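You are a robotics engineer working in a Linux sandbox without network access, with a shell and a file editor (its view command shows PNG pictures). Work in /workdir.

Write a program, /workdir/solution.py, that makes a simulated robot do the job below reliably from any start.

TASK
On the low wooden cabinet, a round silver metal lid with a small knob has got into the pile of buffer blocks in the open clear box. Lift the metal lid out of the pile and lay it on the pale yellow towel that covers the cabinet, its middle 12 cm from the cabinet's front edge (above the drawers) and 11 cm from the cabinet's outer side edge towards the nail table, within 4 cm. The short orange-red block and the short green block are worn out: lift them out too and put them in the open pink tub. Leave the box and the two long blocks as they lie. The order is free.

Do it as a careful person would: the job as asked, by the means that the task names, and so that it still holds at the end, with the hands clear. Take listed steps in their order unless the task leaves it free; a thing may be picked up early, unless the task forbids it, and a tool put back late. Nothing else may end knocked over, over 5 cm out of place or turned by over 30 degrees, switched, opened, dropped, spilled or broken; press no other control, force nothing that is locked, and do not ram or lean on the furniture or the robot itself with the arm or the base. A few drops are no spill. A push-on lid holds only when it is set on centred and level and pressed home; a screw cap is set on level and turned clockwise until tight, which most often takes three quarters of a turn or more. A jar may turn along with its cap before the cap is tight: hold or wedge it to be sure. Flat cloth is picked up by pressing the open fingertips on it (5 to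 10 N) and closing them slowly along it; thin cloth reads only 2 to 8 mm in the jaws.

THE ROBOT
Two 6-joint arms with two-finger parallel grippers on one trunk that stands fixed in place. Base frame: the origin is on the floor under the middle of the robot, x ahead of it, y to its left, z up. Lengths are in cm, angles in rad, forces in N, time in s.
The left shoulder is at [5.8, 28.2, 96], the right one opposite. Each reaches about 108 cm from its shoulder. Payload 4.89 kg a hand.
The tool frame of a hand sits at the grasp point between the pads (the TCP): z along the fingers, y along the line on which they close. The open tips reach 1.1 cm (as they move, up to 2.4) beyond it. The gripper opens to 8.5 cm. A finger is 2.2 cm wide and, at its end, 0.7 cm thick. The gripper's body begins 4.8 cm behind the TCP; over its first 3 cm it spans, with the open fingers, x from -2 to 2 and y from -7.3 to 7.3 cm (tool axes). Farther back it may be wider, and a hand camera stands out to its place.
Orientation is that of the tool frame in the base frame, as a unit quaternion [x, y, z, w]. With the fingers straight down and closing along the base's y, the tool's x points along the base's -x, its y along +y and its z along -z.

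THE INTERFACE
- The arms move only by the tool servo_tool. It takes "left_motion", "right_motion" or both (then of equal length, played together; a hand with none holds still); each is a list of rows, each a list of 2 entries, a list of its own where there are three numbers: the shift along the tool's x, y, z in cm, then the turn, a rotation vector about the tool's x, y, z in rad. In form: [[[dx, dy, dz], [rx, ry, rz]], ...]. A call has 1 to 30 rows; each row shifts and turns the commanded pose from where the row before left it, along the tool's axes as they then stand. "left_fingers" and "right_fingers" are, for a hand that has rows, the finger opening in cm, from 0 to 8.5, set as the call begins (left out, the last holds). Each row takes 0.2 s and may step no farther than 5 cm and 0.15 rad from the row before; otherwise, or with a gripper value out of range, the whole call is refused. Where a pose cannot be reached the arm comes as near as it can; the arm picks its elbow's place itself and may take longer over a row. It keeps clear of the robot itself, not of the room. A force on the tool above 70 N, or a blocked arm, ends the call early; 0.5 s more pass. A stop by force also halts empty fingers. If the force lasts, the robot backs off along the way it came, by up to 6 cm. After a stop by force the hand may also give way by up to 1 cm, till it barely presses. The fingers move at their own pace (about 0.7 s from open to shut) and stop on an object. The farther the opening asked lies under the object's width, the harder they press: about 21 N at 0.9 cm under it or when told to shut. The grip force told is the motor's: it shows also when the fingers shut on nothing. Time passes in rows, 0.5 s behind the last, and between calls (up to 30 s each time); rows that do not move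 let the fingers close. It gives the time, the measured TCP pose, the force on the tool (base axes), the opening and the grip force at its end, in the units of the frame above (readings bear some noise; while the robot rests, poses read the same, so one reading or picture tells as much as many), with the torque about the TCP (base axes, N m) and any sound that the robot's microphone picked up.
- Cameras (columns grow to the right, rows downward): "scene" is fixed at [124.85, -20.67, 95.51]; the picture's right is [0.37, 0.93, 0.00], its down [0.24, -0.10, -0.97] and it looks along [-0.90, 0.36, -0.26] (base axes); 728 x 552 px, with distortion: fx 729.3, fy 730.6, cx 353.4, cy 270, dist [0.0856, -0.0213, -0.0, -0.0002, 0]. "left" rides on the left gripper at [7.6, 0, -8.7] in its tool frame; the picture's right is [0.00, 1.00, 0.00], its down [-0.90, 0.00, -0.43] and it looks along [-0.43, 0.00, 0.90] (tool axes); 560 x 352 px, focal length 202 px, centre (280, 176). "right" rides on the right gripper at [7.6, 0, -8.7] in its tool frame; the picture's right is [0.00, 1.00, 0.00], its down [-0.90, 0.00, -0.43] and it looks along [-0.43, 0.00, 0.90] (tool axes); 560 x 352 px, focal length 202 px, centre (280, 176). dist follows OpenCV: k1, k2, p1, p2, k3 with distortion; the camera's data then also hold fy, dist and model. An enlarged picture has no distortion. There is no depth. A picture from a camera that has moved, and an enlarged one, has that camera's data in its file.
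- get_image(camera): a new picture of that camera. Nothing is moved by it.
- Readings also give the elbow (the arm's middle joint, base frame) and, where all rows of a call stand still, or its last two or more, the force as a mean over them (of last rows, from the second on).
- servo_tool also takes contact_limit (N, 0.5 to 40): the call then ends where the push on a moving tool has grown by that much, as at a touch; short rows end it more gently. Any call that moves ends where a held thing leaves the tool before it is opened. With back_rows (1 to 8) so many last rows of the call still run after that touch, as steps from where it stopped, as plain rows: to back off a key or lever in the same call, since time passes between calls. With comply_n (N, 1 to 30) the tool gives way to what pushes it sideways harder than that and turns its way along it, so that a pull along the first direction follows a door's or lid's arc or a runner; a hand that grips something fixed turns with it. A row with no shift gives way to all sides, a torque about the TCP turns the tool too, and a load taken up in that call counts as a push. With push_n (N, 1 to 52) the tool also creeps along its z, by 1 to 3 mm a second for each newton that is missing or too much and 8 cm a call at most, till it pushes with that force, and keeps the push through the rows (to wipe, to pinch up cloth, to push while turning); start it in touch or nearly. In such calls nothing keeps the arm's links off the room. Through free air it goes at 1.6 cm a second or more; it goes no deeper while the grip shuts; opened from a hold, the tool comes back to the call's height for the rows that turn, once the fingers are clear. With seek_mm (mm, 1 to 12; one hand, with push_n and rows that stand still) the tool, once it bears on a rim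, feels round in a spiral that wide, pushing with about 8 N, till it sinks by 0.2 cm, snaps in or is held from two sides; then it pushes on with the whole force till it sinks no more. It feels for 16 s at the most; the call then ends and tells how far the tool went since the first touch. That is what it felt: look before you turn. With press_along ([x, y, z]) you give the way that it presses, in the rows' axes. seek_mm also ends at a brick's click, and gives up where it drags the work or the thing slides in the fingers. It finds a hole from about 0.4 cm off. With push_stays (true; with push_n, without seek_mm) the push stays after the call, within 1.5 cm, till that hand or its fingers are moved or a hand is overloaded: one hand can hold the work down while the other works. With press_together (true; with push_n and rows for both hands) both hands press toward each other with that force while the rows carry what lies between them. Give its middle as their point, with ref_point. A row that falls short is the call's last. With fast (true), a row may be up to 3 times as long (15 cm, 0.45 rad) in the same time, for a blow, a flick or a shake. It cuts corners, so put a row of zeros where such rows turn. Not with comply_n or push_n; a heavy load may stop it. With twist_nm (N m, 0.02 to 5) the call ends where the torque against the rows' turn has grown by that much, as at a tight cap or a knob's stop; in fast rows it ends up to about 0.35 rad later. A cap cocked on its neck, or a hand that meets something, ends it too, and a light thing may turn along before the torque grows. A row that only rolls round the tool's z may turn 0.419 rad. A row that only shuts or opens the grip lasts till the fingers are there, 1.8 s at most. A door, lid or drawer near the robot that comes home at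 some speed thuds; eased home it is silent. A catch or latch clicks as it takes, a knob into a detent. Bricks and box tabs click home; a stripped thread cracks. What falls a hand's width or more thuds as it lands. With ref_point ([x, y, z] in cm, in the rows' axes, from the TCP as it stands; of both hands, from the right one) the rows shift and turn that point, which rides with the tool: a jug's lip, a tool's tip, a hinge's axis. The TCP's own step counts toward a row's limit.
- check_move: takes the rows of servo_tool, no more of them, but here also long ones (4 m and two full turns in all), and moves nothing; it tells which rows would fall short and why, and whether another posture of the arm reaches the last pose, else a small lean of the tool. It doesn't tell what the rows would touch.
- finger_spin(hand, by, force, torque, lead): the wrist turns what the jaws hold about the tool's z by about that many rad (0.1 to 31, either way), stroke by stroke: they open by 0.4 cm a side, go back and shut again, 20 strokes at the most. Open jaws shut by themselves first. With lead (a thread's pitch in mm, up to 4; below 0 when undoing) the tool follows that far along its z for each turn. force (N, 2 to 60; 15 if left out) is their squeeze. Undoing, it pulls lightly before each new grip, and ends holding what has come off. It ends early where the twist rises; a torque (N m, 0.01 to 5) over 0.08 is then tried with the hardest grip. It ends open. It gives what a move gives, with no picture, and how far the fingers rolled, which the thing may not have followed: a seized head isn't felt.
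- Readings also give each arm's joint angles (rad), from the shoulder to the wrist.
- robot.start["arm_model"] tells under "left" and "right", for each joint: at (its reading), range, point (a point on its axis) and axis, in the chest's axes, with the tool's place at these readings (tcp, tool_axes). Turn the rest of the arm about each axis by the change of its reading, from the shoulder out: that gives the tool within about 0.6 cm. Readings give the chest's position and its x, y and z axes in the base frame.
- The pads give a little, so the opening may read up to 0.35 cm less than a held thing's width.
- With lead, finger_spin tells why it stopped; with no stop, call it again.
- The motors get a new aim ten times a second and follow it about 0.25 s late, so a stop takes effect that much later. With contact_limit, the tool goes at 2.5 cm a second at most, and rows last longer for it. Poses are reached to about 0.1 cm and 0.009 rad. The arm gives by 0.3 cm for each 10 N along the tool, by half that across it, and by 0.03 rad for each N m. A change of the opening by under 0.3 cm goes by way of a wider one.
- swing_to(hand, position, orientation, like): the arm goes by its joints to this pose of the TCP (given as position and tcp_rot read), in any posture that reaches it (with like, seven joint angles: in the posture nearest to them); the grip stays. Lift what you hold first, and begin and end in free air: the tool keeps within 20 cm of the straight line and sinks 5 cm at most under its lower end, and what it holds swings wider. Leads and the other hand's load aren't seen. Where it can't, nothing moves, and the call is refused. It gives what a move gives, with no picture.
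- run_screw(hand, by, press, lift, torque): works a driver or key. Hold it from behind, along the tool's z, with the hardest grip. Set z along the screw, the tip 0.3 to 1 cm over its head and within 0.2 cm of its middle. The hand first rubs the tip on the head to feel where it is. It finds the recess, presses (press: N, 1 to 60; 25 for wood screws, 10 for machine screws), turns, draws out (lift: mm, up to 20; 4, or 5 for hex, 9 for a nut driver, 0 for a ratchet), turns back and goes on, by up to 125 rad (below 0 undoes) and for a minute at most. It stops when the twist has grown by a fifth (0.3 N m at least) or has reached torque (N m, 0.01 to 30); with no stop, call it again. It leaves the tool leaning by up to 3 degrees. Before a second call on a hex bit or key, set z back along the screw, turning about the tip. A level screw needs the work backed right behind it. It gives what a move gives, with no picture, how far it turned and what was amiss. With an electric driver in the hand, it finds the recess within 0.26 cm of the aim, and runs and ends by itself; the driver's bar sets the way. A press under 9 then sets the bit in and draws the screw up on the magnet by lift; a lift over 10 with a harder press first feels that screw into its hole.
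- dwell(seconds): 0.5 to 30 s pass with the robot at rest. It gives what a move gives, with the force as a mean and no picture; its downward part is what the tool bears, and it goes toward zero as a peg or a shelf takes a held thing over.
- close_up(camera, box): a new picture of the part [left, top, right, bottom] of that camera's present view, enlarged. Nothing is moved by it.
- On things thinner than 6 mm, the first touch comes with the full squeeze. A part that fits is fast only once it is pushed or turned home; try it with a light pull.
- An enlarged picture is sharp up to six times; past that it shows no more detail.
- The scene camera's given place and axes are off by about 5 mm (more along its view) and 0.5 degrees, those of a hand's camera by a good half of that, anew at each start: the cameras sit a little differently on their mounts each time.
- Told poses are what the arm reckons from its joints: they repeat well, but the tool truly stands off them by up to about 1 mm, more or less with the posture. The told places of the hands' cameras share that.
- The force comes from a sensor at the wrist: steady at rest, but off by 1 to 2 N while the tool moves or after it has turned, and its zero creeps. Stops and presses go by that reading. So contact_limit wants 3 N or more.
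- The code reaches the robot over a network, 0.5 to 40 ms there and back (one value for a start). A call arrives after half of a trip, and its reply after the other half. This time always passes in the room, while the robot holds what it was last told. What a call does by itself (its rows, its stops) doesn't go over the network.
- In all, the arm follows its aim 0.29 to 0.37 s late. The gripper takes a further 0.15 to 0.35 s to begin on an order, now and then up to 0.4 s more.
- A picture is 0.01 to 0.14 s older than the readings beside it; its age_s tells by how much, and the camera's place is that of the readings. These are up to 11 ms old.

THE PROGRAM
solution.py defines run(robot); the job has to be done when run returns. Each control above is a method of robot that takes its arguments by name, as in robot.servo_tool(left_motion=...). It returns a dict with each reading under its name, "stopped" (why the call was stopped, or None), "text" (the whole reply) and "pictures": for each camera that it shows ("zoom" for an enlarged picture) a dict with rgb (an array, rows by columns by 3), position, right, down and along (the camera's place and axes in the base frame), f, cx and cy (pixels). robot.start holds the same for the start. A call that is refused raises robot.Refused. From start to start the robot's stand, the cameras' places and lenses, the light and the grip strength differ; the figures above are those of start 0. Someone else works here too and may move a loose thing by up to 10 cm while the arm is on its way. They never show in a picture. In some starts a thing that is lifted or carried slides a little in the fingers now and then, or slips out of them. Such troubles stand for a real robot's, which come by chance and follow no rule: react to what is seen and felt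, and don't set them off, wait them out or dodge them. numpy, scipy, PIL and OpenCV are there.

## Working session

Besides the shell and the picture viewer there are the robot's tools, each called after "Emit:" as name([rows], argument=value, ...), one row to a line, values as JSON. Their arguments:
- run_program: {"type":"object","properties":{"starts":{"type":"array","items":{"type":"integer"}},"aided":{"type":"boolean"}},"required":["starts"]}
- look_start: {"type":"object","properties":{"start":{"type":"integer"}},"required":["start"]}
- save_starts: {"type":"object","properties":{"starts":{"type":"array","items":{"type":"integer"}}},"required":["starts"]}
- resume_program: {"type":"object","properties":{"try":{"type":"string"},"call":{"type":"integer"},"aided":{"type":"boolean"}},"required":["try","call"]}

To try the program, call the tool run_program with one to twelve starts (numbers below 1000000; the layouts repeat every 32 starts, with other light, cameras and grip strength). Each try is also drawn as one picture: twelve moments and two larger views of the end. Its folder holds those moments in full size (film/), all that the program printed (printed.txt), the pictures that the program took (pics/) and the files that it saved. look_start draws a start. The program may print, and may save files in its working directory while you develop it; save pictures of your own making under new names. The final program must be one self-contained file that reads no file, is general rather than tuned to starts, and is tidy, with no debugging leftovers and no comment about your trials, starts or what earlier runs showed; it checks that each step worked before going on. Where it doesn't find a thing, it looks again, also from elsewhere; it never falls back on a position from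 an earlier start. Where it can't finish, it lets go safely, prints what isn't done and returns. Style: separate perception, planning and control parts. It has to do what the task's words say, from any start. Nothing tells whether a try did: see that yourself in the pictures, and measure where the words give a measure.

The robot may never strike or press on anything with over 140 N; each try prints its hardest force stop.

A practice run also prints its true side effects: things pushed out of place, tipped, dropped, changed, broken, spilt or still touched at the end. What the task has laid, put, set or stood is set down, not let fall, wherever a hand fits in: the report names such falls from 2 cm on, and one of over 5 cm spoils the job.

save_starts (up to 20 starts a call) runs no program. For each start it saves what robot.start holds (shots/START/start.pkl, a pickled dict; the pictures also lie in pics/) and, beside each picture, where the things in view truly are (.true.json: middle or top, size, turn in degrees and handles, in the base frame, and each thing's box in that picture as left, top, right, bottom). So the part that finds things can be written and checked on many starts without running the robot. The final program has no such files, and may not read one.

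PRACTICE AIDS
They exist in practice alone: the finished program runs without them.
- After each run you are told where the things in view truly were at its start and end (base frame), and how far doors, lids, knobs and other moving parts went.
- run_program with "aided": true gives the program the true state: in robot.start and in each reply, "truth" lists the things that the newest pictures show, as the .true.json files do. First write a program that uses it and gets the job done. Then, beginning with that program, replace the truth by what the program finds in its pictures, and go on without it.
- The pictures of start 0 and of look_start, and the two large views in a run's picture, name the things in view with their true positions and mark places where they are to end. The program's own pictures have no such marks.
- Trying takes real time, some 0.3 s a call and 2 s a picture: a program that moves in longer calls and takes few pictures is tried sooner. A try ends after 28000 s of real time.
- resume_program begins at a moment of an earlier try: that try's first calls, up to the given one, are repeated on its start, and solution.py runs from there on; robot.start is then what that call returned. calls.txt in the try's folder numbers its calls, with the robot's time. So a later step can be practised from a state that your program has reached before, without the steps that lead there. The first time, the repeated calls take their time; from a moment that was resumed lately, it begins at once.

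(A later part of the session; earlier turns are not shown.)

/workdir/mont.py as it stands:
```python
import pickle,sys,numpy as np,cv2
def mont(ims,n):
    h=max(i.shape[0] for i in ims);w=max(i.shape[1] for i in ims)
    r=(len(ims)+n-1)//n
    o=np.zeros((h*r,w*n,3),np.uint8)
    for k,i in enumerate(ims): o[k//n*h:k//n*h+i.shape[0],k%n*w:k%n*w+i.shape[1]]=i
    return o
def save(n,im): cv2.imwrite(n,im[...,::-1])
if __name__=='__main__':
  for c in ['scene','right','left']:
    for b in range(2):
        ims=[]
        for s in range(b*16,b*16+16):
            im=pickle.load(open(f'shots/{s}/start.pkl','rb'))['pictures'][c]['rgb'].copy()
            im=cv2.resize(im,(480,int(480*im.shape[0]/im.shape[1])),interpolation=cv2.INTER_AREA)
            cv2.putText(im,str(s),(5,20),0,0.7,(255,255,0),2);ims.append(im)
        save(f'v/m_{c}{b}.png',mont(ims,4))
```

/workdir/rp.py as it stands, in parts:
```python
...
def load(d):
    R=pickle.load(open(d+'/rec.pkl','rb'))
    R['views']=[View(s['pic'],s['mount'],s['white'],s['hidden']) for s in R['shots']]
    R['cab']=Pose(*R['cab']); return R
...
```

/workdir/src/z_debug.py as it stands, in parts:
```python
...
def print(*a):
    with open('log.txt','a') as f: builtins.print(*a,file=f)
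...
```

```bash
cd /workdir && cat src/d_ctrl.py; cat src/z_debug.py; cat lg.sh
```

```text
# ======================================================================================
# Control
# ======================================================================================

STILL = [[0.0, 0.0, 0.0], [0.0, 0.0, 0.0]]
MOST_ROWS = 30
MOST_TURN = 0.13


class Arm:
    """Moves one hand through poses given in the base frame."""

    def __init__(self, robot, side):
        self.robot, self.side, self.reading = robot, side, robot.start

    @property
    def pose(self):
        return Pose(np.array(self.reading[f"{self.side}_position"], float),
                    Rotation.from_quat(self.reading[f"{self.side}_tcp_rot"]).as_matrix())

    @property
    def opening(self):
        return self.reading[f"{self.side}_grip_width"]

    def rows(self, poses, step, most_turn=MOST_TURN):
        """Rows along straight lines through the poses; the wrist never takes the far way round."""
        rows, last = [], self.pose
        for goal in poses:
            start, first, final = last, hand_angles(last.axes), hand_angles(goal.axes)
            swing = np.radians(abs(final[0] - first[0]) + np.hypot(*(final - first)[1:]))
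            length = np.linalg.norm(goal.at - start.at)
            count = int(np.ceil(max(length / step, swing / most_turn, 1)))
            for share in np.arange(1, count + 1) / count:
                pose = Pose(start.at + share * (goal.at - start.at),
                            hand_axes(*(first + share * (final - first))))
                row = last.inverse().then(pose)
                rows.append([row.at.tolist(), Rotation.from_matrix(row.axes).as_rotvec().tolist()])
                last = pose
        return rows

    def servo(self, rows, opening=None, **options):
        """Play rows; whether they ran to their end."""
        if opening is not None:
            options[f"{self.side}_fingers"] = float(opening)
        for first in range(0, len(rows), MOST_ROWS):
            motion = {f"{self.side}_motion": rows[first:first + MOST_ROWS]}
            self.reading = self.robot.servo_tool(**motion, **options)
            if self.reading["stopped"]:
                return False
        return True

    def move(self, *poses, step=3.5, opening=None):
        """Go through free air; whether the hand got there."""
        self.servo(self.rows(poses, step) + [STILL] * 2, opening)
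        return np.linalg.norm(self.pose.at - poses[-1].at) < 0.6

    def feel(self, pose, step):
        """Go slowly toward a pose and stop at a touch; whether there was one."""
        return not self.servo(self.rows([pose], step), contact_limit=4.0)

    def set_fingers(self, opening):
        self.servo([STILL] * 3, opening)

    def can_reach(self, *poses):
        reply = self.robot.check_move(**{f"{self.side}_motion": self.rows(poses, 15.0, 0.6)})
        return "fall short" not in reply["text"]


class Eye:
    """Takes views with the camera on an arm's hand."""

    def __init__(self, robot, arm):
        self.robot, self.arm = robot, arm
        self.mount, self.white = np.zeros(6), None
        self.lens = View(robot.start["pictures"][arm.side], self.mount, None, [])
        self.lens_tool = arm.pose

    def picture(self, at, radius):
        """The whole picture, or the part of it that shows a ball about a point, enlarged."""
        if at is None:
            return self.robot.get_image(camera=self.arm.side)["pictures"][self.arm.side]
        point, size = self.lens_tool.place(self.arm.pose.local(at)), self.lens.size
        half = size * np.clip(radius * self.lens.pixels_per_cm(point) / size[1], 0.1, 0.5)
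        middle = np.clip(self.lens.project(point), half, size - half)
        box = np.rint(np.r_[middle - half, middle + half]).astype(int).tolist()
        return self.robot.close_up(camera=self.arm.side, box=box)["pictures"]["zoom"]

    def look(self, at=None, radius=None, load=None):
        """A view of the room, past the fingers and their load."""
        hidden = [middle + CUBE * size for middle, size in hand_boxes(self.arm.opening)[:-1]]
        hidden += [load.points] if load else []
        return View(self.picture(at, radius), self.mount, self.white,
                    [self.arm.pose.place(points) for points in hidden])

    def look_at_load(self, load):
        return View(self.picture(self.arm.pose.place(load.pose.at), 7), self.mount, self.white, [])


# ======================================================================================
# The job
# ======================================================================================

LEFT_HAND_REST = np.array([45.0, 45.0, 104.0])
LOOKOUT_HEIGHT = 98.0
# Pairs of places before the robot from which the hand searches for the cabinet.
LOOKOUTS = (((58, -20), (58, 4)), ((72, 4), (72, -20)), ((48, -45), (48, -22)), ((45, 0), (45, 20)))
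# Hand angles, distance from the towel and sideways shift of the calibrating views.
CALIBRATION_VIEWS = (((0, 0, 0), 19, (0, 0)), ((0, 0, 0), 26, (-5, 16)),
                     ((0, -22, 0), 19, (0, 0)), ((0, 0, -32), 20, (0, 0)),
                     ((-80, 32, 0), 20, (0, 0)), ((-100, 0, 0), 22, (-8, 0)))
# Places of the TCP in the cabinet's frame, and the hand's yaw: the usual round, then others.
SURVEYS = ((((-3, -10, 29), 0), ((-5, 13, 28), 0), ((2, 6, 25), -90)),
           (((-10, 6, 24), -90), ((3, -10, 25), -90), ((-9, -6, 26), -45), ((2, 2, 27), 0)),
           (((7, -15, 23), -115), ((7, -5, 23), -115), ((7, 5, 23), -115)),
           (((-8, 2, 22), 0), ((0, 10, 22), -45), ((0, -12, 24), -45)))
TUB_LOOKOUTS = ((-2, -8, 0), (-2, 6, 0), (8, -2, 0))
CARRYING_STEP = 2.0
MOST_ATTEMPTS = 6


class Stuck(Exception):
    """The job cannot go on."""


class Setback(Exception):
    """A step did not work; it may after a new look."""


class Job:
    def __init__(self, robot):
        self.arm, self.other_arm = Arm(robot, "right"), Arm(robot, "left")
        self.eye = Eye(robot, self.arm)
        self.scene, self.views, self.load = {}, {}, None
        self.fallen, self.failed_grips = set(), []

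    def remaining(self):
        return [name for name in TO_MOVE if not is_done(name, self.scene)]

    def work(self):
        self.park_other_arm()
        self.survey(self.locate_cabinet(self.calibrate_camera(*self.search_towel())))
        attempts = dict.fromkeys(TO_MOVE, 0)
        while True:
            # What has merely fallen into its place is taken up and set down properly.
            names = [name for name in TO_MOVE if name in self.remaining() or name in self.fallen]
            names = [name for name in names if attempts[name] < MOST_ATTEMPTS
                     and name in self.scene and (name == "lid" or "tub" in self.scene)]
            if not names:
                return
            name = min(names, key=lambda name: attempts[name] // 2)
            attempts[name] += 1
            try:
                self.pick_up(name)
                self.deliver()
            except Setback as setback:
                print(f"{LABELS[name]}: {setback}")
            self.withdraw()
            self.survey()

    # ---- Looking ----------------------------------------------------------------------

    def park_other_arm(self):
        raised = self.other_arm.pose.at_height(LEFT_HAND_REST[2])
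        if not self.other_arm.move(raised, Pose(LEFT_HAND_REST, raised.axes)):
            raise Stuck("the left hand could not be moved out of the way")

    def search_towel(self):
        """The towel's middle, and a bare spot on it."""
        self.arm.move(self.arm.pose.at_height(LOOKOUT_HEIGHT), opening=FULL_OPENING)
        for places in LOOKOUTS:
            views = []
            for place in places:
                self.arm.move(Pose(np.r_[place, LOOKOUT_HEIGHT], FINGERS_DOWN))
                views.append(self.eye.look())
            towel = find_towel(views)
            if towel is not None:
                return towel
        raise Stuck("the towel on the cabinet was not found")

    def calibrate_camera(self, middle, spot):
        """Find how the camera sits on the hand and how it sees colours.

        Gives the towel's middle at its true height.
        """
        for farther in (0, 4):
            views = []
            for angles, distance, shift in CALIBRATION_VIEWS:
                aim = Pose(spot + np.r_[shift, 0], hand_axes(*angles))
                self.arm.move(Pose(aim.place([-3, 0, -distance - farther]), aim.axes))
                views.append(self.eye.look(spot, 14))
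            self.eye.white = towel_colour(views, spot)
            for view in views:
                view.white = self.eye.white
            result = calibrate(views, spot)
            if result is not None:
                self.eye.mount, height = result
                return np.r_[middle[:2], height]
        raise Stuck("the hand camera could not be calibrated on the towel")

    def look_round(self, frame, stations):
        views = []
        for place, yaw in stations:
            station = frame.then(Pose(np.array(place, float), hand_axes(yaw)))
            self.arm.move(station, opening=FULL_OPENING)
            below = self.arm.pose.place([2, 0, place[2]])
            views.append(self.eye.look(frame.place([-4, 0, 0]) if yaw == 0 else below, 20))
        return views

    def locate_cabinet(self, near):
        """Find the cabinet's top by its edges; gives the views that showed it."""
        for stations in SURVEYS:
            views = self.look_round(Pose(near, np.eye(3)), stations)
            cabinet = find_cabinet(views, near)
            if cabinet is not None:
                self.scene["cabinet"] = cabinet
                return views
        raise Stuck("the cabinet's edges were not found")

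    def survey(self, views=None):
        """Find all things anew, looking from elsewhere for those that do not show."""
        cabinet, found, self.views = self.scene["cabinet"], {}, {}
        for stations in SURVEYS:
            views = views or self.look_round(cabinet, stations)
            for name in THINGS:
                pose = None if name in found else find_thing(name, views, cabinet)
                if pose is not None:
                    found[name], self.views[name] = pose, views
            if all(name in found for name in THINGS if name not in ("yellow", "grey")):
                break
            views = None
        self.scene = {"cabinet": cabinet, **found}
        if "box" not in found and self.remaining():
            raise Stuck("the clear box was not found")

    def check_tub(self):
        """With a load in hand, look whether the tub is still in its place; note where it is now."""
        cabinet, start = self.scene["cabinet"], self.arm.pose
        view = self.eye.look(load=self.load)
        tub = find_vessel("tub", [view], cabinet)
        if "tub" not in self.scene or (tub and tub_is_at(self.scene["tub"], tub, view)):
            return True
        for place in TUB_LOOKOUTS:
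            if tub is None:
                self.carry(Pose(cabinet.place(place), FINGERS_DOWN).at_height(start.at[2] + 2))
                tub = find_vessel("tub", [self.eye.look(load=self.load)], cabinet)
        if tub is None:
            raise Setback("the pink tub is no longer to be seen")
        self.scene = with_tub_at(tub, self.scene)
        return False

    # ---- Handling ---------------------------------------------------------------------

    def check_hold(self):
        if self.arm.opening < self.load.width - 0.9:
            self.fallen.add(self.load.name)
            self.load = None
            raise Setback("it slipped out of the fingers")

    def carry(self, pose, step=CARRYING_STEP):
        arrived = self.arm.move(pose, step=step)
        self.check_hold()
        if not arrived:
            raise Setback("the hand was held up on its way")

    def first_in_reach(self, plans, way_in):
        """The first plan that the arm can reach by its way in, or None."""
        beyond_reach = []
        for plan in plans:
            if any(plan.tool.is_like(tool, 5.0) for tool in beyond_reach):
                continue
            if self.arm.can_reach(way_in(plan), plan.tool):
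                return plan
            beyond_reach.append(plan.tool)
        return None

    def pick_up(self, name):
        """Grip a thing and lift it clear."""
        seen, height = self.scene[name], clear_height(self.scene)
        plan = self.first_in_reach(plan_grips(name, self.scene, self.failed_grips),
                                   lambda plan: stand_off(plan.tool, height))
        if plan is None:
            raise Setback("there is no free grip on it")
        ready = stand_off(plan.tool, height)
        if not self.arm.move(ready.shifted(3 * UP), ready, opening=plan.opening):
            raise Setback("the hand was held up on its way")
        pose = confirm(name, seen, self.views[name], self.eye.look(seen.at, 6.5))
        if pose is None:
            raise Setback("it is no longer where it was seen")
        grip = pose.then(seen.inverse()).then(plan.tool)
        self.arm.move(stand_off(grip, height))
        if not self.close_on(name, replace(plan, tool=grip)):
            self.failed_grips.append(grip)
            raise Setback("the fingers did not get round it")
        self.load = load_after_grip(name, pose, self.arm.pose, self.arm.opening)
        del self.scene[name]
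        self.carry(self.arm.pose.at_height(self.carrying_height(self.arm.pose.axes)), step=1.2)

    def close_on(self, name, plan):
        """Feel the way in and shut the fingers; whether they hold the thing and nothing else."""
        if self.arm.feel(plan.tool, 0.5):
            touch = self.arm.pose
            if np.linalg.norm(touch.at - plan.tool.at) > 0.5:
                return False
            self.arm.move(touch.shifted(-0.3 * touch.axes[:, 2]))
        self.arm.set_fingers(0)
        least = plan.width if name == "lid" else BLOCK_SIZE[name].min()
        holds = least - 0.6 < self.arm.opening < plan.width + 0.3
        if not holds:
            self.arm.set_fingers(min(self.arm.opening + 1, FULL_OPENING))
        return holds

    def carrying_height(self, axes):
        return clear_height(self.scene) + self.load.deepest_hang(axes)

    def carry_near(self, spots):
        """Carry the load to where the camera sees the best of the spots past it.

        Gives the plan for letting go there.
        """
        height = self.carrying_height(self.arm.pose.axes)
        if self.arm.pose.at[2] < height - 0.5:
            self.carry(self.arm.pose.at_height(height))

        def near(plan):
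            above = plan.tool.at_height(max(height, self.carrying_height(plan.tool.axes)))
            return above.shifted(-5 * above.axes[:, 0] * [1, 1, 0])

        plan = self.first_in_reach(plan_releases(self.load, spots, self.scene), near)
        if plan is None:
            raise Setback("there is no free place for it")
        self.carry(near(plan))
        return plan

    def deliver(self):
        """Carry the load to where it belongs and set it down."""
        for _ in range(MOST_ATTEMPTS):
            plan = self.carry_near(goal_spots(self.load.name, self.scene))
            if self.check_tub() and self.set_down(plan):
                return
        raise Setback("it could not be brought to rest at its place")

    def has_slid(self):
        """Look whether the load has moved in the fingers, and note how it sits now."""
        load = self.load
        pose = find_slide(load.name, load.pose, load.pinch, self.eye.look_at_load(load),
                          self.arm.pose)
        if pose is not None:
            print(f"{LABELS[load.name]}: it has slid in the fingers")
            self.load = Load(load.name, pose, load.width)
        return pose is not None

    def set_down(self, plan):
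        """Lower the load till it rests and let go; False if it has slid and needs a new plan."""
        self.carry(plan.tool.at_height(self.arm.pose.at[2]))
        met = self.arm.feel(plan.tool.shifted(3.0 * UP), 0.5)
        self.check_hold()
        if self.has_slid():
            return False
        # The towel lies loose, so nothing is pushed down on it.
        press = 0.7 if is_over(plan.tool.at, "tub", self.scene) else -0.1
        met = (met or self.arm.feel(plan.tool.shifted(0.9 * UP), 0.4)
               or self.arm.feel(plan.tool.shifted(-press * UP), 0.1))
        self.check_hold()
        if met and self.arm.pose.at[2] > plan.tool.at[2] + 1.6:
            raise Setback("it met something on its way down")
        self.let_go(plan.opening)
        return True

    def let_go(self, opening):
        self.arm.set_fingers(opening)
        self.fallen.discard(self.load.name)
        self.load = None

    def put_aside(self):
        """Set any load down on a free part of the towel, or failing that where it is."""
        for _ in range(3):
            if self.load:
                with suppress(Setback):
                    self.set_down(self.carry_near(spare_spots(self.scene, self.arm.pose.at)))
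        if self.load:
            rest = self.scene["cabinet"].at[2] + self.load.hang(self.arm.pose.axes)
            self.arm.feel(self.arm.pose.at_height(rest), 0.3)
            self.let_go(min(self.arm.opening + 1.3, FULL_OPENING))

    def withdraw(self):
        """Set down whatever is still held, and take the hand up out of everything."""
        self.put_aside()
        if "cabinet" in self.scene and self.arm.pose.at[2] < self.scene["cabinet"].at[2] + 17:
            out = stand_off(self.arm.pose, clear_height(self.scene) - 2)
            high = out.at_height(max(out.at[2], self.scene["cabinet"].at[2] + 18))
            self.arm.move(out, high, step=CARRYING_STEP)


def run(robot):
    job = Job(robot)
    for step in (job.work, job.withdraw):
        try:
            step()
        except (Stuck, robot.Refused) as trouble:
            print(f"cannot go on: {trouble}")
    for name in job.remaining():
        place = "at its place on the towel" if name == "lid" else "in the pink tub"
        print(f"not done: {LABELS[name]} was not seen {place}")
    if not job.remaining():
        print("done: the lid lies at its place on the towel and both short blocks are in the tub")


# ---------------- practice harness (never part of the final program) ----------------
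import builtins, pickle, time, traceback
def print(*a):
    with open('log.txt','a') as f: builtins.print(*a,file=f)
np.set_printoptions(precision=2,suppress=True,linewidth=200)
TN={'lid':'plug','tub':'pink tub','box':'clear tool box',**{c:c+' buffer block' for c in BLOCK_SIZE}}
class Spy:
    def __init__(s,r): s.r=r; s.start=r.start; s.Refused=r.Refused; s.T={}; s.shots=[]; s.last=r.start; s.n=0; s.job=None; s.surveys=[]
    def __getattr__(s,n):
        def f(**k):
            o=getattr(s.r,n)(**k); s.n+=1
            if o.get('pictures'):
                for t in o.get('truth') or []: s.T[t['name']]=t
            if n=='servo_tool':
                s.last=o; ex=[l[:110] for l in o['text'].split('\n') if not l.startswith(('left','right','chest','time'))]
                print(f"  #{s.n} t={o['time_s']}",o['right_position'],hand_angles(Rotation.from_quat(o['right_tcp_rot']).as_matrix()).round(),o['right_contact_force'],o['right_grip_width'],'feel' if 'contact_limit' in k else '',*ex)
            if n=='check_move' and 'every' not in o['text']: print('  #check',o['text'][:150])
            return o
        return f
def err(spy,n,p):
    t=spy.T.get(TN.get(n)); off={'lid':1.35,'tub':2.1,'box':3.3}.get(n,0)
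    return f"{n} {p.place([0,0,off])} t{np.degrees(np.arccos(np.clip(p.axes[2,2],-1,1))):.0f}"+(f" err {p.place([0,0,off])-t['centre']} t{t['tilt']}" if t else '')
_run=run
def run(robot):
    spy=Spy(robot)
    def wrap(cls,name,after):
        old=getattr(cls,name)
        def new(self,*a,**k):
            o=old(self,*a,**k); after(self,o,*a); return o
        setattr(cls,name,new)
    def rec(v): return dict(rgb=v.rgb.astype(np.uint8),position=v.told.at,right=v.told.axes[:,0],down=v.told.axes[:,1],along=v.told.axes[:,2],f=v.focal,cx=v.centre[0],cy=v.centre[1])
    def looked(e,v,*a):
        v.index=len(spy.shots); spy.shots.append(dict(pic=rec(v),mount=e.mount,white=e.white,hidden=v.hidden,truth=dict(spy.T),who=traceback.extract_stack()[-3].name,call=spy.n))
    wrap(Eye,'look',looked)
    def lal(e,v,load): looked(e,v); spy.shots[-1]['load']=(load.name,load.pose.at,load.pose.axes,load.width)
    wrap(Eye,'look_at_load',lal)
    wrap(Job,'has_slid',lambda j,o: print('HELD',o,err(spy,j.load.name,j.arm.pose.then(j.load.pose))))
    wrap(Job,'look_round',lambda j,vs,*a: spy.surveys.append([v.index for v in vs]))
    def sv(j,o,*a):
        spy.cab=(j.scene['cabinet'].at,j.scene['cabinet'].axes)
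        print('SURVEY goal',lid_goal(j.scene['cabinet']),'missing',[n for n in THINGS if n not in j.scene],' | '.join(err(spy,n,p) for n,p in j.scene.items() if n in ('lid','green','orange','tub')))
    wrap(Job,'survey',sv)
    wrap(Job,'first_in_reach',lambda j,p,pl,w: print('PLAN',1 if p else 0,p and (p.tool.at,hand_angles(p.tool.axes).round(),float(p.width),float(p.opening),round(float(p.merit),2))))
    wrap(Job,'check_tub',lambda j,o: print('TUB',o))
    g=globals(); oc=g['confirm']
    def conf(n,*a):
        p=oc(n,*a); print('CONFIRM',p and err(spy,n,p)); return p
    g['confirm']=conf
    if 'inject' in g: g['inject'](spy)
    t0=time.process_time()
    try: _run(spy)
    except Exception: print(traceback.format_exc()); raise
    finally:
        print('cpu',round(time.process_time()-t0,1)); pickle.dump(dict(shots=spy.shots,surveys=spy.surveys,cab=spy.__dict__.get('cab')),open('rec.pkl','wb'))
#!/bin/bash
# unusual lines of logs
for d in "$@"; do echo "== $d"; grep -v -e '^  #' -e '^PLAN [1-9]' -e 'missing \[\]' -e '^CONFIRM [lgo]' -e 'TUB True' -e '^done' -e '^cpu' $d/log.txt | cut -c1-220; done
```

```bash
cd /workdir && cat > t23.py <<'E'
import pickle,glob,numpy as np
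for d in sorted(glob.glob('shots/*/start.pkl'),key=lambda s:int(s.split('/')[1])):
    s=pickle.load(open(d,'rb'))
    p=np.asarray(s['pictures']['right']['rgb'],float)
    print(d.split('/')[1],p.mean((0,1)).round(),np.percentile(p,95,axis=(0,1)).round(),'burnt',(p.max(-1)>250).mean().round(3))
E
python3 t23.py; sed -n 172,188p src/b_perc.py; cat t22.py
```

```text
0 [83. 68. 51.] [174. 156. 113.] burnt 0.0
1 [113. 101.  81.] [228. 217. 172.] burnt 0.011
2 [86. 76. 61.] [170. 162. 129.] burnt 0.0
3 [94. 86. 75.] [185. 181. 165.] burnt 0.001
4 [104.  93.  75.] [200. 195. 153.] burnt 0.0
5 [89. 79. 66.] [170. 164. 137.] burnt 0.0
6 [82. 70. 54.] [169. 158. 117.] burnt 0.0
7 [86. 78. 66.] [175. 170. 139.] burnt 0.0
8 [91. 80. 63.] [189. 178. 134.] burnt 0.0
9 [99. 83. 63.] [206. 188. 140.] burnt 0.001
10 [108.  91.  69.] [208. 188. 138.] burnt 0.0
11 [117.  96.  68.] [226. 201. 138.] burnt 0.011
12 [110.  94.  73.] [226. 209. 157.] burnt 0.005
13 [85. 70. 52.] [164. 150. 109.] burnt 0.0
14 [91. 78. 62.] [185. 171. 131.] burnt 0.0
15 [89. 85. 72.] [175. 179. 161.] burnt 0.001
16 [85. 74. 56.] [176. 166. 122.] burnt 0.0
17 [82. 72. 58.] [166. 157. 122.] burnt 0.0
18 [95. 83. 68.] [199. 189. 151.] burnt 0.002
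19 [108.  92.  75.] [208. 190. 149.] burnt 0.0
20 [138. 119.  95.] [254. 253. 200.] burnt 0.062
21 [89. 79. 62.] [176. 170. 128.] burnt 0.0
22 [84. 75. 61.] [175. 168. 134.] burnt 0.0
23 [86. 80. 67.] [175. 174. 138.] burnt 0.0
24 [89. 83. 67.] [177. 177. 138.] burnt 0.0
25 [101.  84.  65.] [204. 183. 137.] burnt 0.0
26 [96. 83. 64.] [192. 178. 145.] burnt 0.003
27 [99. 87. 70.] [189. 179. 136.] burnt 0.0
28 [87. 76. 59.] [181. 172. 129.] burnt 0.0
29 [88. 80. 67.] [183. 178. 145.] burnt 0.0
30 [101.  91.  71.] [202. 194. 147.] burnt 0.0
31 [80. 69. 54.] [172. 160. 121.] burnt 0.0
200 [99. 87. 72.] [197. 188. 151.] burnt 0.0
201 [78. 69. 56.] [166. 158. 123.] burnt 0.0
202 [91. 84. 69.] [177. 174. 137.] burnt 0.0
203 [103.  90.  71.] [195. 185. 156.] burnt 0.0
204 [107.  90.  68.] [216. 197. 144.] burnt 0.001
205 [85. 76. 63.] [165. 159. 127.] burnt 0.0
206 [102.  91.  76.] [202. 192. 154.] burnt 0.0
207 [104.  96.  81.] [211. 205. 162.] burnt 0.005
208 [86. 75. 58.] [173. 163. 122.] burnt 0.0
209 [97. 83. 65.] [189. 173. 132.] burnt 0.0
210 [87. 76. 60.] [181. 174. 132.] burnt 0.0
211 [96. 81. 63.] [193. 175. 132.] burnt 0.0
212 [109.  91.  66.] [201. 180. 128.] burnt 0.0
213 [90. 76. 61.] [178. 164. 126.] burnt 0.0
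214 [86. 68. 50.] [179. 156. 110.] burnt 0.0
215 [97. 79. 61.] [192. 168. 128.] burnt 0.0
216 [103.  93.  72.] [197. 191. 144.] burnt 0.0
217 [101.  85.  63.] [207. 188. 137.] burnt 0.0
218 [101.  86.  67.] [208. 191. 143.] burnt 0.001
219 [86. 76. 60.] [172. 162. 124.] burnt 0.0
    bare = cv2.morphologyEx(bare, cv2.MORPH_CLOSE, np.ones((9, 9), np.uint8))
    room = cv2.distanceTransform(np.pad(bare, 1), cv2.DIST_L2, 5)[1:-1, 1:-1]
    cell = np.array(np.unravel_index(room.argmax(), room.shape))
    return middle + np.r_[cell / PLAN_PIXELS_PER_CM - half, 0]


def towel_colour(views, spot):
    """The towel's log colour about a bare spot; the hue is taken where it is not burnt out."""
    points = spot + grid(span(4, 0.2), span(4, 0.2), [0])
    colours = np.concatenate([view.log_colour[view.lookup(points)[:2]] for view in views])
    peaks = colours.max(1)
    sound = colours[peaks <= max(BURNT_OUT, np.percentile(peaks, 5))]
    return np.median(sound - sound[:, 2:], axis=0) + np.median(colours[:, 2])


def match_weave(first, second, middle, half=12, patch=18, search=28):
    """Pixels of two views that show the same bits of the towel's pattern."""
"""offline stress test of the whole perception chain: t22.py modes runs..."""
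from rp import *
from multiprocessing import Pool
MODES={'plain':(1,(1,1,1),0,0),'bright':(1.3,(1,1,1),0,0),'dark':(.65,(1,1,1),0,2),'warm':(1,(1.05,1,.92),0,0),'cold':(1,(.95,1,1.08),0,0),'blur':(1,(1,1,1),1.0,2),'grain':(1,(1,1,1),0,5)}
def one(a):
    d,mode=a; R=pickle.load(open(d+'/rec.pkl','rb')); S=R['shots']; g,cast,blur,noise=MODES[mode]; rng=np.random.default_rng(1); o=[]
    def view(i,mount,white):
        im=S[i]['pic']['rgb'].astype(np.float32)*g*np.float32(cast)
        if blur: im=cv2.GaussianBlur(im,(0,0),blur)
        return View({**S[i]['pic'],'rgb':np.clip(im+rng.normal(size=im.shape)*noise,0,255)},mount,white,S[i]['hidden'])
    V=[view(i,np.zeros(6),None) for i in range(8)]; t=find_towel(V[:2])
    if t is None: return f'{d} {mode} NO TOWEL'
    m,spot=t; w=towel_colour(V[2:],spot)
    for v in V: v.white=w
    n=min(len(match_weave(V[2],v,spot)[0]) for v in V[3:]); r=calibrate(V[2:],spot)
    if r is None: return f'{d} {mode} NO CALIB {n} {m} {spot}'
    if n<25: o.append(f'few{n}')
    if not R['surveys']: return f'{d} {mode} calib ok {n} {r[1]:.2f}'
    mount,z=r; vs=[view(i,mount,w) for i in R['surveys'][0]]; cab=find_cabinet(vs,np.r_[m[:2],z])
    if cab is None: return f'{d} {mode} NO CAB'
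    e=lid_goal(cab)-S[8]['truth']['cream cabinet towel']['centre']-[-4.2,-13.6,.2]
    if abs(e).max()>.5: o.append(f'goal{e}')
    for k,idx in enumerate(R['surveys'][:4]):
        vs=[view(i,mount,w) for i in idx]; T=S[idx[-1]]['truth']; tgt=(*TO_MOVE,None)[k]
        for nme in (THINGS if k==0 else (*TO_MOVE,'tub') if k==3 else (tgt,)):
            p=find_thing(nme,vs,cab); bad=lambda p:p is None or abs(p.place([0,0,{'lid':1.35,'tub':2.1,'box':3.3}.get(nme,0)])-T[TN[nme]]['centre']).max()>.5
            if bad(p): o.append(f's{k} '+desc(nme,p,T))
            if p and nme==tgt:
                p=confirm(nme,p,vs,view(idx[-1]+1,mount,w))
                if bad(p): o.append(f'c{k} '+desc(nme,p,T))
    return f'{d} {mode} '+'; '.join(o) if o else ''
if __name__=='__main__':
    jobs=[(d,m) for m in sys.argv[1].split(',') for d in sys.argv[2:]]
    with Pool(2) as P:
        for o in P.imap(one,jobs):
            if o: print(o[5:],flush=True)
    print(len(jobs),'checked')
```

```bash
cd /workdir && ls runs | tail -30; cat rp.py
```

```text
013_start63
013_start64
013_start65
013_start66
013_start67
013_start68
013_start69
013_start70
014_start0
014_start1
014_start2
014_start4
014_start7
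015_start0
015_start1
015_start12
015_start2
015_start4
015_start6
016_start12
017_start12
017_start71
017_start72
017_start73
017_start74
017_start75
017_start76
017_start77
017_start78
017_start79
import pickle,sys,time,glob
from perc import *
from mont import mont,save
np.set_printoptions(precision=2,suppress=True,linewidth=190)
TN={'lid':'plug','tub':'pink tub','box':'clear tool box',**{c:c+' buffer block' for c in BLOCK_SIZE}}
def load(d):
    R=pickle.load(open(d+'/rec.pkl','rb'))
    R['views']=[View(s['pic'],s['mount'],s['white'],s['hidden']) for s in R['shots']]
    R['cab']=Pose(*R['cab']); return R
def draw(v,P,masks=(),crop=None,k=1):
    im=v.rgb.astype(np.uint8).copy()
    im=cv2.resize(im,None,fx=k,fy=k,interpolation=cv2.INTER_CUBIC)
    for m in masks:
        cs,_=cv2.findContours(cv2.resize(np.uint8(v.mask(m)),None,fx=k,fy=k,interpolation=cv2.INTER_NEAREST),cv2.RETR_LIST,cv2.CHAIN_APPROX_NONE); cv2.drawContours(im,cs,-1,(255,255,255),1)
    pr=lambda p:np.rint((v.project(p)+.5)*k-.5).astype(int)
    for n,p in P.items():
        if p is None: continue
        n=n.rstrip('_')
        if n in OUTLINES:
            pts=OUTLINES[n].points
            if n=='lid': pts=np.r_[pts,OUTLINES['knob'].points]
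            for u in pr(p.place(pts)): cv2.circle(im,tuple(u.tolist()),1,(0,255,255),-1)
        else:
            u=pr(p.place(CUBE*BLOCK_SIZE[n]))
            for i in range(8):
                for j in (1,2,4):
                    if not i&j: cv2.line(im,tuple(u[i].tolist()),tuple(u[i|j].tolist()),(0,0,255),1)
    if crop is not None:
        c=pr(crop[0]); h=crop[1]; im=cv2.copyMakeBorder(im,h,h,h,h,0); c=np.clip(c,0,[im.shape[1]-2*h,im.shape[0]-2*h]); im=im[c[1]:c[1]+2*h,c[0]:c[0]+2*h]
    return im
def desc(n,p,T=None):
    if p is None: return n+' NONE'
    off={'lid':1.35,'tub':2.1,'box':3.3}.get(n,0); c=p.place([0,0,off]); t=(T or {}).get(TN[n])
    return f"{n} {c-t['centre'] if t else c} t{np.degrees(np.arccos(np.clip(p.axes[2,2],-1,1))):.0f}"+(f"/{t['tilt']}" if t else '')
_s=pickle.load(open('shots/0/start.pkl','rb')); _p=_s['pictures']['right']
CAM=Pose(np.array(_s['right_position'],float),Rotation.from_quat(_s['right_tcp_rot']).as_matrix()).inverse().then(View(_p,np.zeros(6),None,[]).told)
def tool_of(v): return v.told.then(CAM.inverse())
def true_lid(t):
    h=np.array(t['handles'][0])-t['centre']; a=np.radians(t['tilt']); n=np.r_[unit(h[:2]+1e-6)*np.sin(a),np.cos(a)]
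    return Pose(np.array(t['centre'])-1.35*n,turn(unit(np.cross(UP,np.r_[h[:2]+1e-6,0])),t['tilt']))
```

Emit:
run_program(starts=[79,20,201,214], aided=true)

```text
start 79: the program ran to its end; ended at 172 s after 93 calls; force stops 0; side effects: none; picture: runs/019_start79/film.png
truly, at the start (base frame, cm): plug middle [65.2, 8.5, 66.0], turned 1.0 degrees; cream cabinet towel middle [64.2, -8.4, 59.8], its own corners [[47.7, -30.2, 59.8], [77.7, -30.5, 60.1], [79.3, 11.7, 59.8], [49.4, 12.3, 59.8]], 100% lying open; green buffer block middle [55.2, 8.3, 63.3], turned 0.0 degrees; pink tub middle [56.2, -8.1, 62.1], turned 0.0 degrees; orange buffer block middle [55.2, 4.2, 62.7], turned 0.0 degrees; clear tool box middle [60.0, 6.0, 63.3], turned 0.0 degrees; first chair outer armrest middle [58.5, 38.8, 68.0], turned to -0.0 degrees (shut 0.0, open 100.0); grey buffer block middle [62.0, 7.7, 61.7], turned 1.0 degrees; yellow buffer block middle [62.0, 4.6, 61.7], turned 0.0 degrees
truly, at the end (base frame, cm): plug middle [60.0, -22.1, 61.4], turned 74.0 degrees; cream cabinet towel middle [64.2, -8.4, 59.8], its own corners [[47.7, -30.2, 59.8], [77.7, -30.5, 60.1], [79.3, 11.7, 59.8], [49.4, 12.3, 59.8]], 100% lying open; green buffer block middle [56.3, -10.2, 63.2], turned 1.0 degrees; pink tub middle [56.3, -8.1, 62.1], turned 0.0 degrees; orange buffer block middle [56.2, -6.0, 62.7], turned -1.0 degrees; yellow buffer block middle [62.0, 4.6, 61.7], turned 0.0 degrees; clear tool box middle [60.0, 6.0, 63.3], turned 0.0 degrees; grey buffer block middle [62.0, 7.6, 61.7], turned 2.0 degrees; first cabinet top drawer middle [61.1, -8.7, 49.8], slid to 0.0 (shut 0.0, open 26.0); first chair outer armrest middle [58.5,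 38.8, 68.0], turned to -0.0 degrees (shut 0.0, open 100.0)
truly, parts that move: first chair outer armrest turns from 0 (shut) to 100 (open) degrees: -0 at the start, -0 to -0 on the way, -0 at the end; first cabinet top drawer slides from 0 (shut) to 260 (open) mm: 0 at the start, 0 to 0 on the way, 0 at the end; first cabinet second drawer slides from 0 (shut) to 260 (open) mm: 0 at the start, 0 to 0 on the way, 0 at the end; first cabinet third drawer slides from 0 (shut) to 260 (open) mm: 0 at the start, 0 to 0 on the way, 0 at the end

start 20: the program ran to its end; ended at 203 s after 107 calls; force stops 0; side effects: none; picture: runs/019_start20/film.png
truly, at the start (base frame, cm): plug middle [75.2, 18.5, 66.0], turned 1.0 degrees; cream cabinet towel middle [74.2, 1.6, 59.8], its own corners [[57.7, -20.2, 59.8], [87.7, -20.5, 60.1], [89.3, 21.7, 59.8], [59.4, 22.3, 59.8]], 100% lying open; green buffer block middle [65.2, 18.3, 63.3], turned 0.0 degrees; pink tub middle [66.2, 1.9, 62.1], turned 0.0 degrees; orange buffer block middle [65.2, 14.2, 62.7], turned 0.0 degrees; first chair outer armrest middle [68.5, 48.8, 68.0], turned to -0.0 degrees (shut 0.0, open 100.0); clear tool box middle [70.0, 16.0, 63.3], turned 0.0 degrees; grey buffer block middle [72.0, 17.7, 61.7], turned 1.0 degrees; yellow buffer block middle [72.0, 14.6, 61.7], turned 0.0 degrees
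truly, at the end (base frame, cm): plug middle [69.8, -12.1, 61.4], turned 36.0 degrees; cream cabinet towel middle [74.2, 1.6, 59.8], its own corners [[57.7, -20.2, 59.8], [87.7, -20.5, 60.1], [89.3, 21.7, 59.8], [59.4, 22.3, 59.8]], 100% lying open; green buffer block middle [66.3, -0.2, 63.2], turned 0.0 degrees; pink tub middle [66.2, 1.8, 62.1], turned 0.0 degrees; orange buffer block middle [66.1, 3.9, 62.7], turned 0.0 degrees; yellow buffer block middle [72.0, 14.5, 61.7], turned 0.0 degrees; clear tool box middle [70.0, 15.9, 63.3], turned 0.0 degrees; grey buffer block middle [71.4, 17.5, 61.7], turned 2.0 degrees; first cabinet top drawer middle [71.1, 1.3, 49.8], slid to 0.0 (shut 0.0, open 26.0); first chair outer armrest middle [68.5, 48.8, 68.0], turned to -0.0 degrees (shut 0.0, open 100.0)
truly, parts that move: first chair outer armrest turns from 0 (shut) to 100 (open) degrees: -0 at the start, -0 to -0 on the way, -0 at the end; first cabinet top drawer slides from 0 (shut) to 260 (open) mm: 0 at the start, 0 to 0 on the way, 0 at the end; first cabinet second drawer slides from 0 (shut) to 260 (open) mm: 0 at the start, 0 to 0 on the way, 0 at the end; first cabinet third drawer slides from 0 (shut) to 260 (open) mm: 0 at the start, 0 to 0 on the way, 0 at the end

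start 201: the program ran to its end; ended at 165 s after 93 calls; force stops 0; side effects: none; picture: runs/019_start201/film.png
truly, at the start (base frame, cm): plug middle [65.2, 13.5, 66.0], turned 1.0 degrees; cream cabinet towel middle [64.2, -3.4, 59.8], its own corners [[47.7, -25.2, 59.8], [77.7, -25.5, 60.1], [79.3, 16.7, 59.8], [49.4, 17.3, 59.8]], 100% lying open; green buffer block middle [55.2, 13.3, 63.3], turned 0.0 degrees; pink tub middle [56.2, -3.1, 62.1], turned 0.0 degrees; orange buffer block middle [55.2, 9.2, 62.7], turned 0.0 degrees; first chair outer armrest middle [58.5, 43.8, 68.0], turned to -0.0 degrees (shut 0.0, open 100.0); grey buffer block middle [62.0, 12.7, 61.7], turned 1.0 degrees; clear tool box middle [60.0, 11.0, 63.3], turned 0.0 degrees; yellow buffer block middle [62.0, 9.6, 61.7], turned 0.0 degrees
truly, at the end (base frame, cm): plug middle [59.9, -16.9, 61.4], turned 70.0 degrees; cream cabinet towel middle [64.2, -3.4, 59.8], its own corners [[47.7, -25.2, 59.8], [77.7, -25.5, 60.1], [79.3, 16.7, 59.8], [49.4, 17.3, 59.8]], 100% lying open; green buffer block middle [56.2, -5.4, 63.2], turned 1.0 degrees; pink tub middle [56.2, -3.3, 62.1], turned 0.0 degrees; orange buffer block middle [56.1, -1.1, 62.7], turned 0.0 degrees; yellow buffer block middle [62.0, 9.6, 61.7], turned 0.0 degrees; clear tool box middle [60.0, 11.0, 63.3], turned 0.0 degrees; grey buffer block middle [61.9, 12.6, 61.7], turned 1.0 degrees; first cabinet top drawer middle [61.1, -3.7, 49.8], slid to 0.0 (shut 0.0, open 26.0); first chair outer armrest middle [58.5, 43.8, 68.0], turned to -0.0 degrees (shut 0.0, open 100.0)
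truly, parts that move: first chair outer armrest turns from 0 (shut) to 100 (open) degrees: -0 at the start, -0 to -0 on the way, -0 at the end; first cabinet top drawer slides from 0 (shut) to 260 (open) mm: 0 at the start, 0 to 0 on the way, 0 at the end; first cabinet second drawer slides from 0 (shut) to 260 (open) mm: 0 at the start, 0 to 0 on the way, 0 at the end; first cabinet third drawer slides from 0 (shut) to 260 (open) mm: 0 at the start, 0 to 0 on the way, 0 at the end

start 214: the program ran to its end; ended at 171 s after 93 calls; force stops 0; side effects: none; picture: runs/019_start214/film.png
truly, at the start (base frame, cm): plug middle [70.2, 8.5, 66.0], turned 1.0 degrees; cream cabinet towel middle [69.2, -8.4, 59.8], its own corners [[52.7, -30.2, 59.8], [82.7, -30.5, 60.1], [84.3, 11.7, 59.8], [54.4, 12.3, 59.8]], 100% lying open; green buffer block middle [60.2, 8.3, 63.3], turned 0.0 degrees; pink tub middle [61.2, -8.1, 62.1], turned 0.0 degrees; orange buffer block middle [60.2, 4.2, 62.7], turned 0.0 degrees; first chair outer armrest middle [63.5, 38.8, 68.0], turned to -0.0 degrees (shut 0.0, open 100.0); yellow buffer block middle [67.0, 4.6, 61.7], turned 0.0 degrees; clear tool box middle [65.0, 6.0, 63.3], turned 0.0 degrees; grey buffer block middle [67.0, 7.7, 61.7], turned 1.0 degrees; first cabinet top drawer middle [66.1, -8.7, 49.8], slid to 0.0 (shut 0.0, open 26.0)
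truly, at the end (base frame, cm): plug middle [64.7, -22.0, 61.4], turned 68.0 degrees; cream cabinet towel middle [69.2, -8.4, 59.8], its own corners [[52.7, -30.2, 59.8], [82.7, -30.5, 60.1], [84.3, 11.7, 59.8], [54.4, 12.3, 59.8]], 100% lying open; green buffer block middle [61.3, -10.4, 63.2], turned 0.0 degrees; pink tub middle [61.3, -8.2, 62.1], turned 0.0 degrees; orange buffer block middle [61.2, -6.1, 62.7], turned 0.0 degrees; yellow buffer block middle [67.0, 4.6, 61.7], turned 0.0 degrees; clear tool box middle [65.0, 6.0, 63.3], turned 0.0 degrees; grey buffer block middle [67.0, 7.6, 61.7], turned 1.0 degrees; first cabinet top drawer middle [66.1, -8.7, 49.8], slid to 0.0 (shut 0.0, open 26.0); first chair outer armrest middle [63.5, 38.8, 68.0], turned to -0.0 degrees (shut 0.0, open 100.0)
truly, parts that move: first chair outer armrest turns from 0 (shut) to 100 (open) degrees: -0 at the start, -0 to -0 on the way, -0 at the end; first cabinet top drawer slides from 0 (shut) to 260 (open) mm: 0 at the start, 0 to 0 on the way, 0 at the end; first cabinet second drawer slides from 0 (shut) to 260 (open) mm: 0 at the start, 0 to 0 on the way, 0 at the end; first cabinet third drawer slides from 0 (shut) to 260 (open) mm: 0 at the start, 0 to 0 on the way, 0 at the end
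```

```bash
cd /workdir && ./lg.sh runs/019_*; cat runs/019_start20/log.txt | cut -c1-200 | sed -n 14,110p
```

```text
== runs/019_start20
the metal lid: it slipped out of the fingers
HELD False lid [ 69.98 -12.15  64.38] t0 err [ 0.18  0.05 -0.02] t0
HELD False green [66.23 -0.14 66.16] t0 err [ 0.03 -0.04  0.06] t1
HELD False orange [66.2   3.94 65.69] t0 err [-0.    0.04 -0.11] t0
== runs/019_start201
HELD False lid [ 59.82 -16.92  64.38] t0 err [-0.08  0.08  0.18] t1
HELD False green [56.16 -5.08 66.23] t0 err [-0.04  0.12  0.63] t1
HELD False orange [56.11 -1.02 65.68] t0 err [ 0.01 -0.02  0.28] t0
== runs/019_start214
HELD False lid [ 64.72 -22.01  64.36] t0 err [ 0.02 -0.01  0.06] t1
HELD False green [ 61.12 -10.31  66.22] t0 err [ 0.02 -0.01  0.22] t1
HELD False orange [61.11 -5.95 65.73] t0 err [ 0.01 -0.05  0.03] t1
== runs/019_start79
HELD False lid [ 59.88 -21.99  64.24] t0 err [-0.02  0.01  0.24] t1
HELD False green [ 56.25 -10.17  66.27] t0 err [ 0.05 -0.07  0.37] t1
HELD False orange [56.19 -6.04 65.77] t0 err [-0.01 -0.04  0.17] t0
SURVEY goal [ 69.89 -12.03  59.96] missing [] tub [66.21  2.01 62.06] t0 err [ 0.01  0.11 -0.04] t0 | lid [75.28 18.49 66.11] t36 err [ 0.08 -0.01  0.11] t37 | green [65.29 18.27 63.38] t0 err [ 0.09 
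PLAN 1 (array([75.29, 17.29, 67.75]), array([-59.,  36.,   0.]), 2.0, 3.7, -0.99)
  #26 t=45.5 [75.32, 14.15, 72.06] [-60.  36.   0.] [0.0, -1.7, -0.8] 3.72 
CONFIRM lid [75.31 18.47 66.06] t37 err [ 0.11 -0.03  0.06] t37
  #28 t=47.1 [75.39, 13.89, 72.17] [-59.  37.   0.] [0.4, -1.8, -0.7] 3.72 
  #29 t=50.2 [75.32, 17.31, 67.63] [-60.  37.   1.] [-0.1, -0.2, -0.6] 3.72 feel
  #30 t=52.1 [75.32, 17.3, 67.63] [-60.  37.   1.] [0.1, -0.7, -0.4] 2.08 
  #31 t=54.6 [75.35, 17.32, 73.6] [-60.  37.   1.] [-0.1, -0.1, -1.0] 0.0  stopped in row 7 (right hand): the held thing left the tool; the commanded pose is now the measured one
the metal lid: it slipped out of the fingers
  #32 t=56.3 [75.34, 14.89, 77.97] [-60.  37.   1.] [-0.2, 0.2, -0.7] 0.0 
  #33 t=60.0 [73.04, -8.72, 88.99] [-0.  0.  0.] [-0.3, 2.4, 1.0] 8.53 
  #35 t=62.6 [71.21, 14.24, 87.88] [-0.  0.  0.] [-0.1, 2.1, 0.7] 8.53 
  #37 t=66.3 [78.15, 7.15, 85.04] [-91.  -0.  -0.] [-2.4, -0.6, -1.1] 8.53 
SURVEY goal [ 69.89 -12.03  59.96] missing [] tub [66.23  1.92 62.06] t0 err [ 0.03  0.02 -0.04] t0 | lid [75.82 17.79 66.07] t36 err [ 0.02 -0.01  0.07] t36 | green [65.34 18.25 63.4 ] t0 err [ 0.04 
PLAN 1 (array([74.63, 17.8 , 67.72]), array([-30.,  -0., -36.]), 2.0, 3.7, -0.98)
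  #40 t=75.7 [71.45, 17.84, 72.03] [-30.  -0. -36.] [-1.7, 0.9, -1.7] 3.72 
CONFIRM lid [75.82 17.8  66.03] t36 err [ 0.02 -0.    0.03] t36
  #42 t=77.3 [71.44, 17.84, 72.03] [-30.  -0. -36.] [-1.5, 0.7, -1.7] 3.72 
  #43 t=80.2 [74.62, 17.81, 67.73] [-30.   0. -36.] [-0.2, 0.4, 0.2] 3.72 feel
  #44 t=82.1 [74.61, 17.8, 67.73] [-31.   0. -37.] [0.0, 0.3, -0.1] 2.0 
  #45 t=84.2 [74.6, 17.83, 73.63] [-30.   0. -36.] [0.5, 0.2, -0.9] 2.0 
PLAN 1 (array([ 69.91, -12.07,  63.4 ]), array([-0.,  1., -0.]), 2.0, 3.3, -0.0)
  #47 t=88.6 [74.93, -12.08, 73.95] [-0.  0. -1.] [1.7, 2.1, 2.5] 2.0 
TUB True
  #49 t=90.6 [69.93, -12.02, 73.99] [-0.  1. -0.] [1.5, 1.5, 1.1] 2.0 
  #50 t=94.5 [70.0, -12.18, 66.47] [-0.  0. -0.] [-0.5, -0.7, 0.8] 2.0 feel
HELD False lid [ 69.98 -12.15  64.38] t0 err [ 0.18  0.05 -0.02] t0
  #52 t=96.8 [69.89, -12.01, 64.32] [ 0.  0. -0.] [-0.1, 0.0, -0.7] 2.0 feel
  #53 t=99.3 [69.88, -12.12, 63.49] [-0.  0. -1.] [0.0, 0.4, -0.9] 2.0 feel
  #54 t=101.0 [69.89, -12.13, 63.5] [-0.  1. -1.] [0.0, 0.2, 0.1] 3.32 
  #55 t=103.7 [69.78, -12.14, 77.91] [-0.  1. -1.] [0.1, -0.4, -1.0] 3.35 
  #56 t=105.6 [73.13, -8.69, 88.99] [-1. -0.  0.] [0.6, 0.2, -0.1] 8.53 
  #58 t=108.2 [71.08, 14.26, 87.88] [-1. -0. -0.] [-0.4, -0.3, 0.1] 8.53 
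  #60 t=111.9 [78.13, 7.28, 84.92] [-90.   0.   0.] [-1.8, -3.0, -1.8] 8.53 
SURVEY goal [ 69.89 -12.03  59.96] missing [] tub [66.23  1.96 62.06] t0 err [ 0.03  0.06 -0.04] t0 | lid [ 69.76 -12.08  61.24] t1 err [-0.04  0.02 -0.16] t0 | green [65.33 18.24 63.37] t0 err [0.13 
PLAN 1 (array([65.33, 18.24, 65.86]), array([-87.,   0.,   0.]), 1.999999999999995, 3.699999999999995, 1.64)
  #63 t=119.6 [65.37, 18.31, 71.1] [-87.   0.  -0.] [-1.1, -2.9, -1.7] 3.76 
CONFIRM green [65.31 18.24 63.35] t0 err [0.11 0.04 0.05] t0
  #65 t=121.0 [65.38, 18.26, 70.99] [-88.   0.  -0.] [-1.5, -2.5, -1.3] 3.76 
  #66 t=123.9 [65.27, 18.27, 65.9] [-87.   0.   0.] [0.2, -0.6, -0.5] 3.76 feel
  #67 t=125.8 [65.27, 18.26, 65.9] [-87.   0.   0.] [0.2, -0.6, -0.4] 2.0 
  #68 t=128.3 [65.28, 18.25, 74.18] [-87.   0.   0.] [0.0, -0.1, -1.0] 2.0 
PLAN 1 (array([66.23, -0.12, 65.7 ]), array([-90.,   0.,  -0.]), 2.0, 3.3, -0.09)
  #70 t=132.0 [66.15, -5.21, 74.36] [-90.  -0.   0.] [0.3, 0.6, -0.8] 2.0 
TUB True
  #72 t=134.0 [66.19, -0.03, 74.34] [-90.  -0.  -0.] [0.0, -0.5, -0.8] 2.0 
  #73 t=137.1 [66.22, -0.13, 68.71] [-91.   0.  -0.] [0.0, 0.2, 0.0] 2.0 feel
HELD False green [66.23 -0.14 66.16] t0 err [ 0.03 -0.04  0.06] t1
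  #75 t=139.3 [66.2, -0.13, 66.6] [-90.   0.   0.] [0.3, 0.2, 0.3] 2.0 feel
  #76 t=142.2 [66.27, -0.1, 65.84] [-90.   0.   0.] [-0.8, -0.5, 1.1] 2.0 feel stopped in row 11 (right hand): the force on the tool changed by as much as was asked; the commanded pose now 
  #77 t=143.8 [66.25, -0.11, 65.81] [-90.   0.   0.] [-0.4, 0.1, -0.4] 3.35 
  #78 t=146.3 [66.2, -0.12, 78.0] [-90.   0.   0.] [-0.3, 0.0, -0.4] 3.35 
  #79 t=150.1 [72.99, -8.85, 88.93] [-0. -0. -0.] [0.9, 3.1, 1.2] 8.48 
  #81 t=152.6 [71.25, 14.38, 87.94] [-0.  0. -0.] [1.5, 2.8, 2.0] 8.48 
  #83 t=156.4 [78.1, 7.17, 84.92] [-91.   0.   0.] [-0.5, -0.5, -0.6] 8.48 
SURVEY goal [ 69.89 -12.03  59.96] missing [] tub [66.21  1.88 62.06] t0 err [ 0.01 -0.02 -0.04] t0 | lid [ 69.77 -12.07  61.26] t1 err [-0.03  0.03 -0.14] t0 | green [66.31 -0.16 63.04] t0 err [ 0.01
PLAN 1 (array([65.3 , 14.15, 66.1 ]), array([-91.,   0.,   0.]), 2.4000000000000057, 4.100000000000006, 0.29)
  #86 t=165.6 [65.31, 14.04, 71.05] [-91.  -0.  -0.] [-0.4, -0.3, -0.2] 4.12 
CONFIRM orange [65.29 14.11 62.6 ] t0 err [ 0.09  0.01 -0.1 ] t0
  #88 t=167.1 [65.28, 14.14, 71.07] [-92.   0.  -0.] [-0.7, -0.7, 0.0] 4.12 
  #89 t=169.8 [65.31, 14.15, 66.18] [-91.   0.  -0.] [0.2, 0.5, -0.1] 4.12 feel
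  #90 t=171.7 [65.31, 14.15, 66.18] [-91.   0.  -0.] [0.5, 0.1, 0.4] 2.4 
  #91 t=174.3 [65.3, 14.14, 74.78] [-91.   0.  -0.] [0.3, 0.5, -1.0] 2.4 
PLAN 1 (array([66.22,  4.02, 66.23]), array([-90.,   0.,  -0.]), 2.4, 3.7, -0.13)
  #93 t=177.3 [66.17, -1.07, 74.9] [-90.  -0.   0.] [0.4, 0.1, -0.1] 2.4 
TUB True
  #95 t=179.4 [66.29, 4.09, 74.89] [-90.   0.  -0.] [0.6, 0.2, -0.3] 2.4 
  #96 t=182.5 [66.19, 3.99, 69.27] [-90.  -0.  -0.] [0.0, 0.0, 0.4] 2.4 feel
HELD False orange [66.2   3.94 65.69] t0 err [-0.    0.04 -0.11] t0
  #98 t=184.7 [66.18, 3.97, 67.08] [-91.   0.  -0.] [-0.2, -0.4, -0.2] 2.4 feel
  #99 t=188.1 [66.24, 3.96, 66.11] [-90.  -0.   0.] [-0.3, 0.2, 2.2] 2.4 feel stopped in row 14 (right hand): the force on the tool changed by as much as was asked; the commanded pose now 
  #100 t=190.2 [66.1, 3.94, 66.02] [-90.  -0.   0.] [-0.2, 0.1, 0.3] 3.69 
  #101 t=192.5 [66.16, 3.99, 77.95] [-90.  -0.   0.] [-0.1, 0.6, -0.2] 3.69 
  #102 t=196.2 [72.99, -8.74, 89.09] [-0.  0. -0.] [1.9, 4.0, 1.2] 8.53 
  #104 t=198.8 [71.21, 14.21, 87.73] [-0. -0. -0.] [1.1, 3.2, 1.7] 8.53 
  #106 t=202.5 [78.11, 7.23, 84.99] [-90.   0.  -0.] [-1.0, 0.9, 0.2] 8.53 
SURVEY goal [ 69.89 -12.03  59.96] missing [] tub [66.18  1.81 62.06] t0 err [-0.02  0.01 -0.04] t0 | lid [ 69.8  -12.14  61.17] t1 err [ 0.   -0.04 -0.23] t0 | green [66.32 -0.24 63.04] t0 err [ 0.02
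done: the lid lies at its place on the towel and both short blocks are in the tub
cpu 33.1
```

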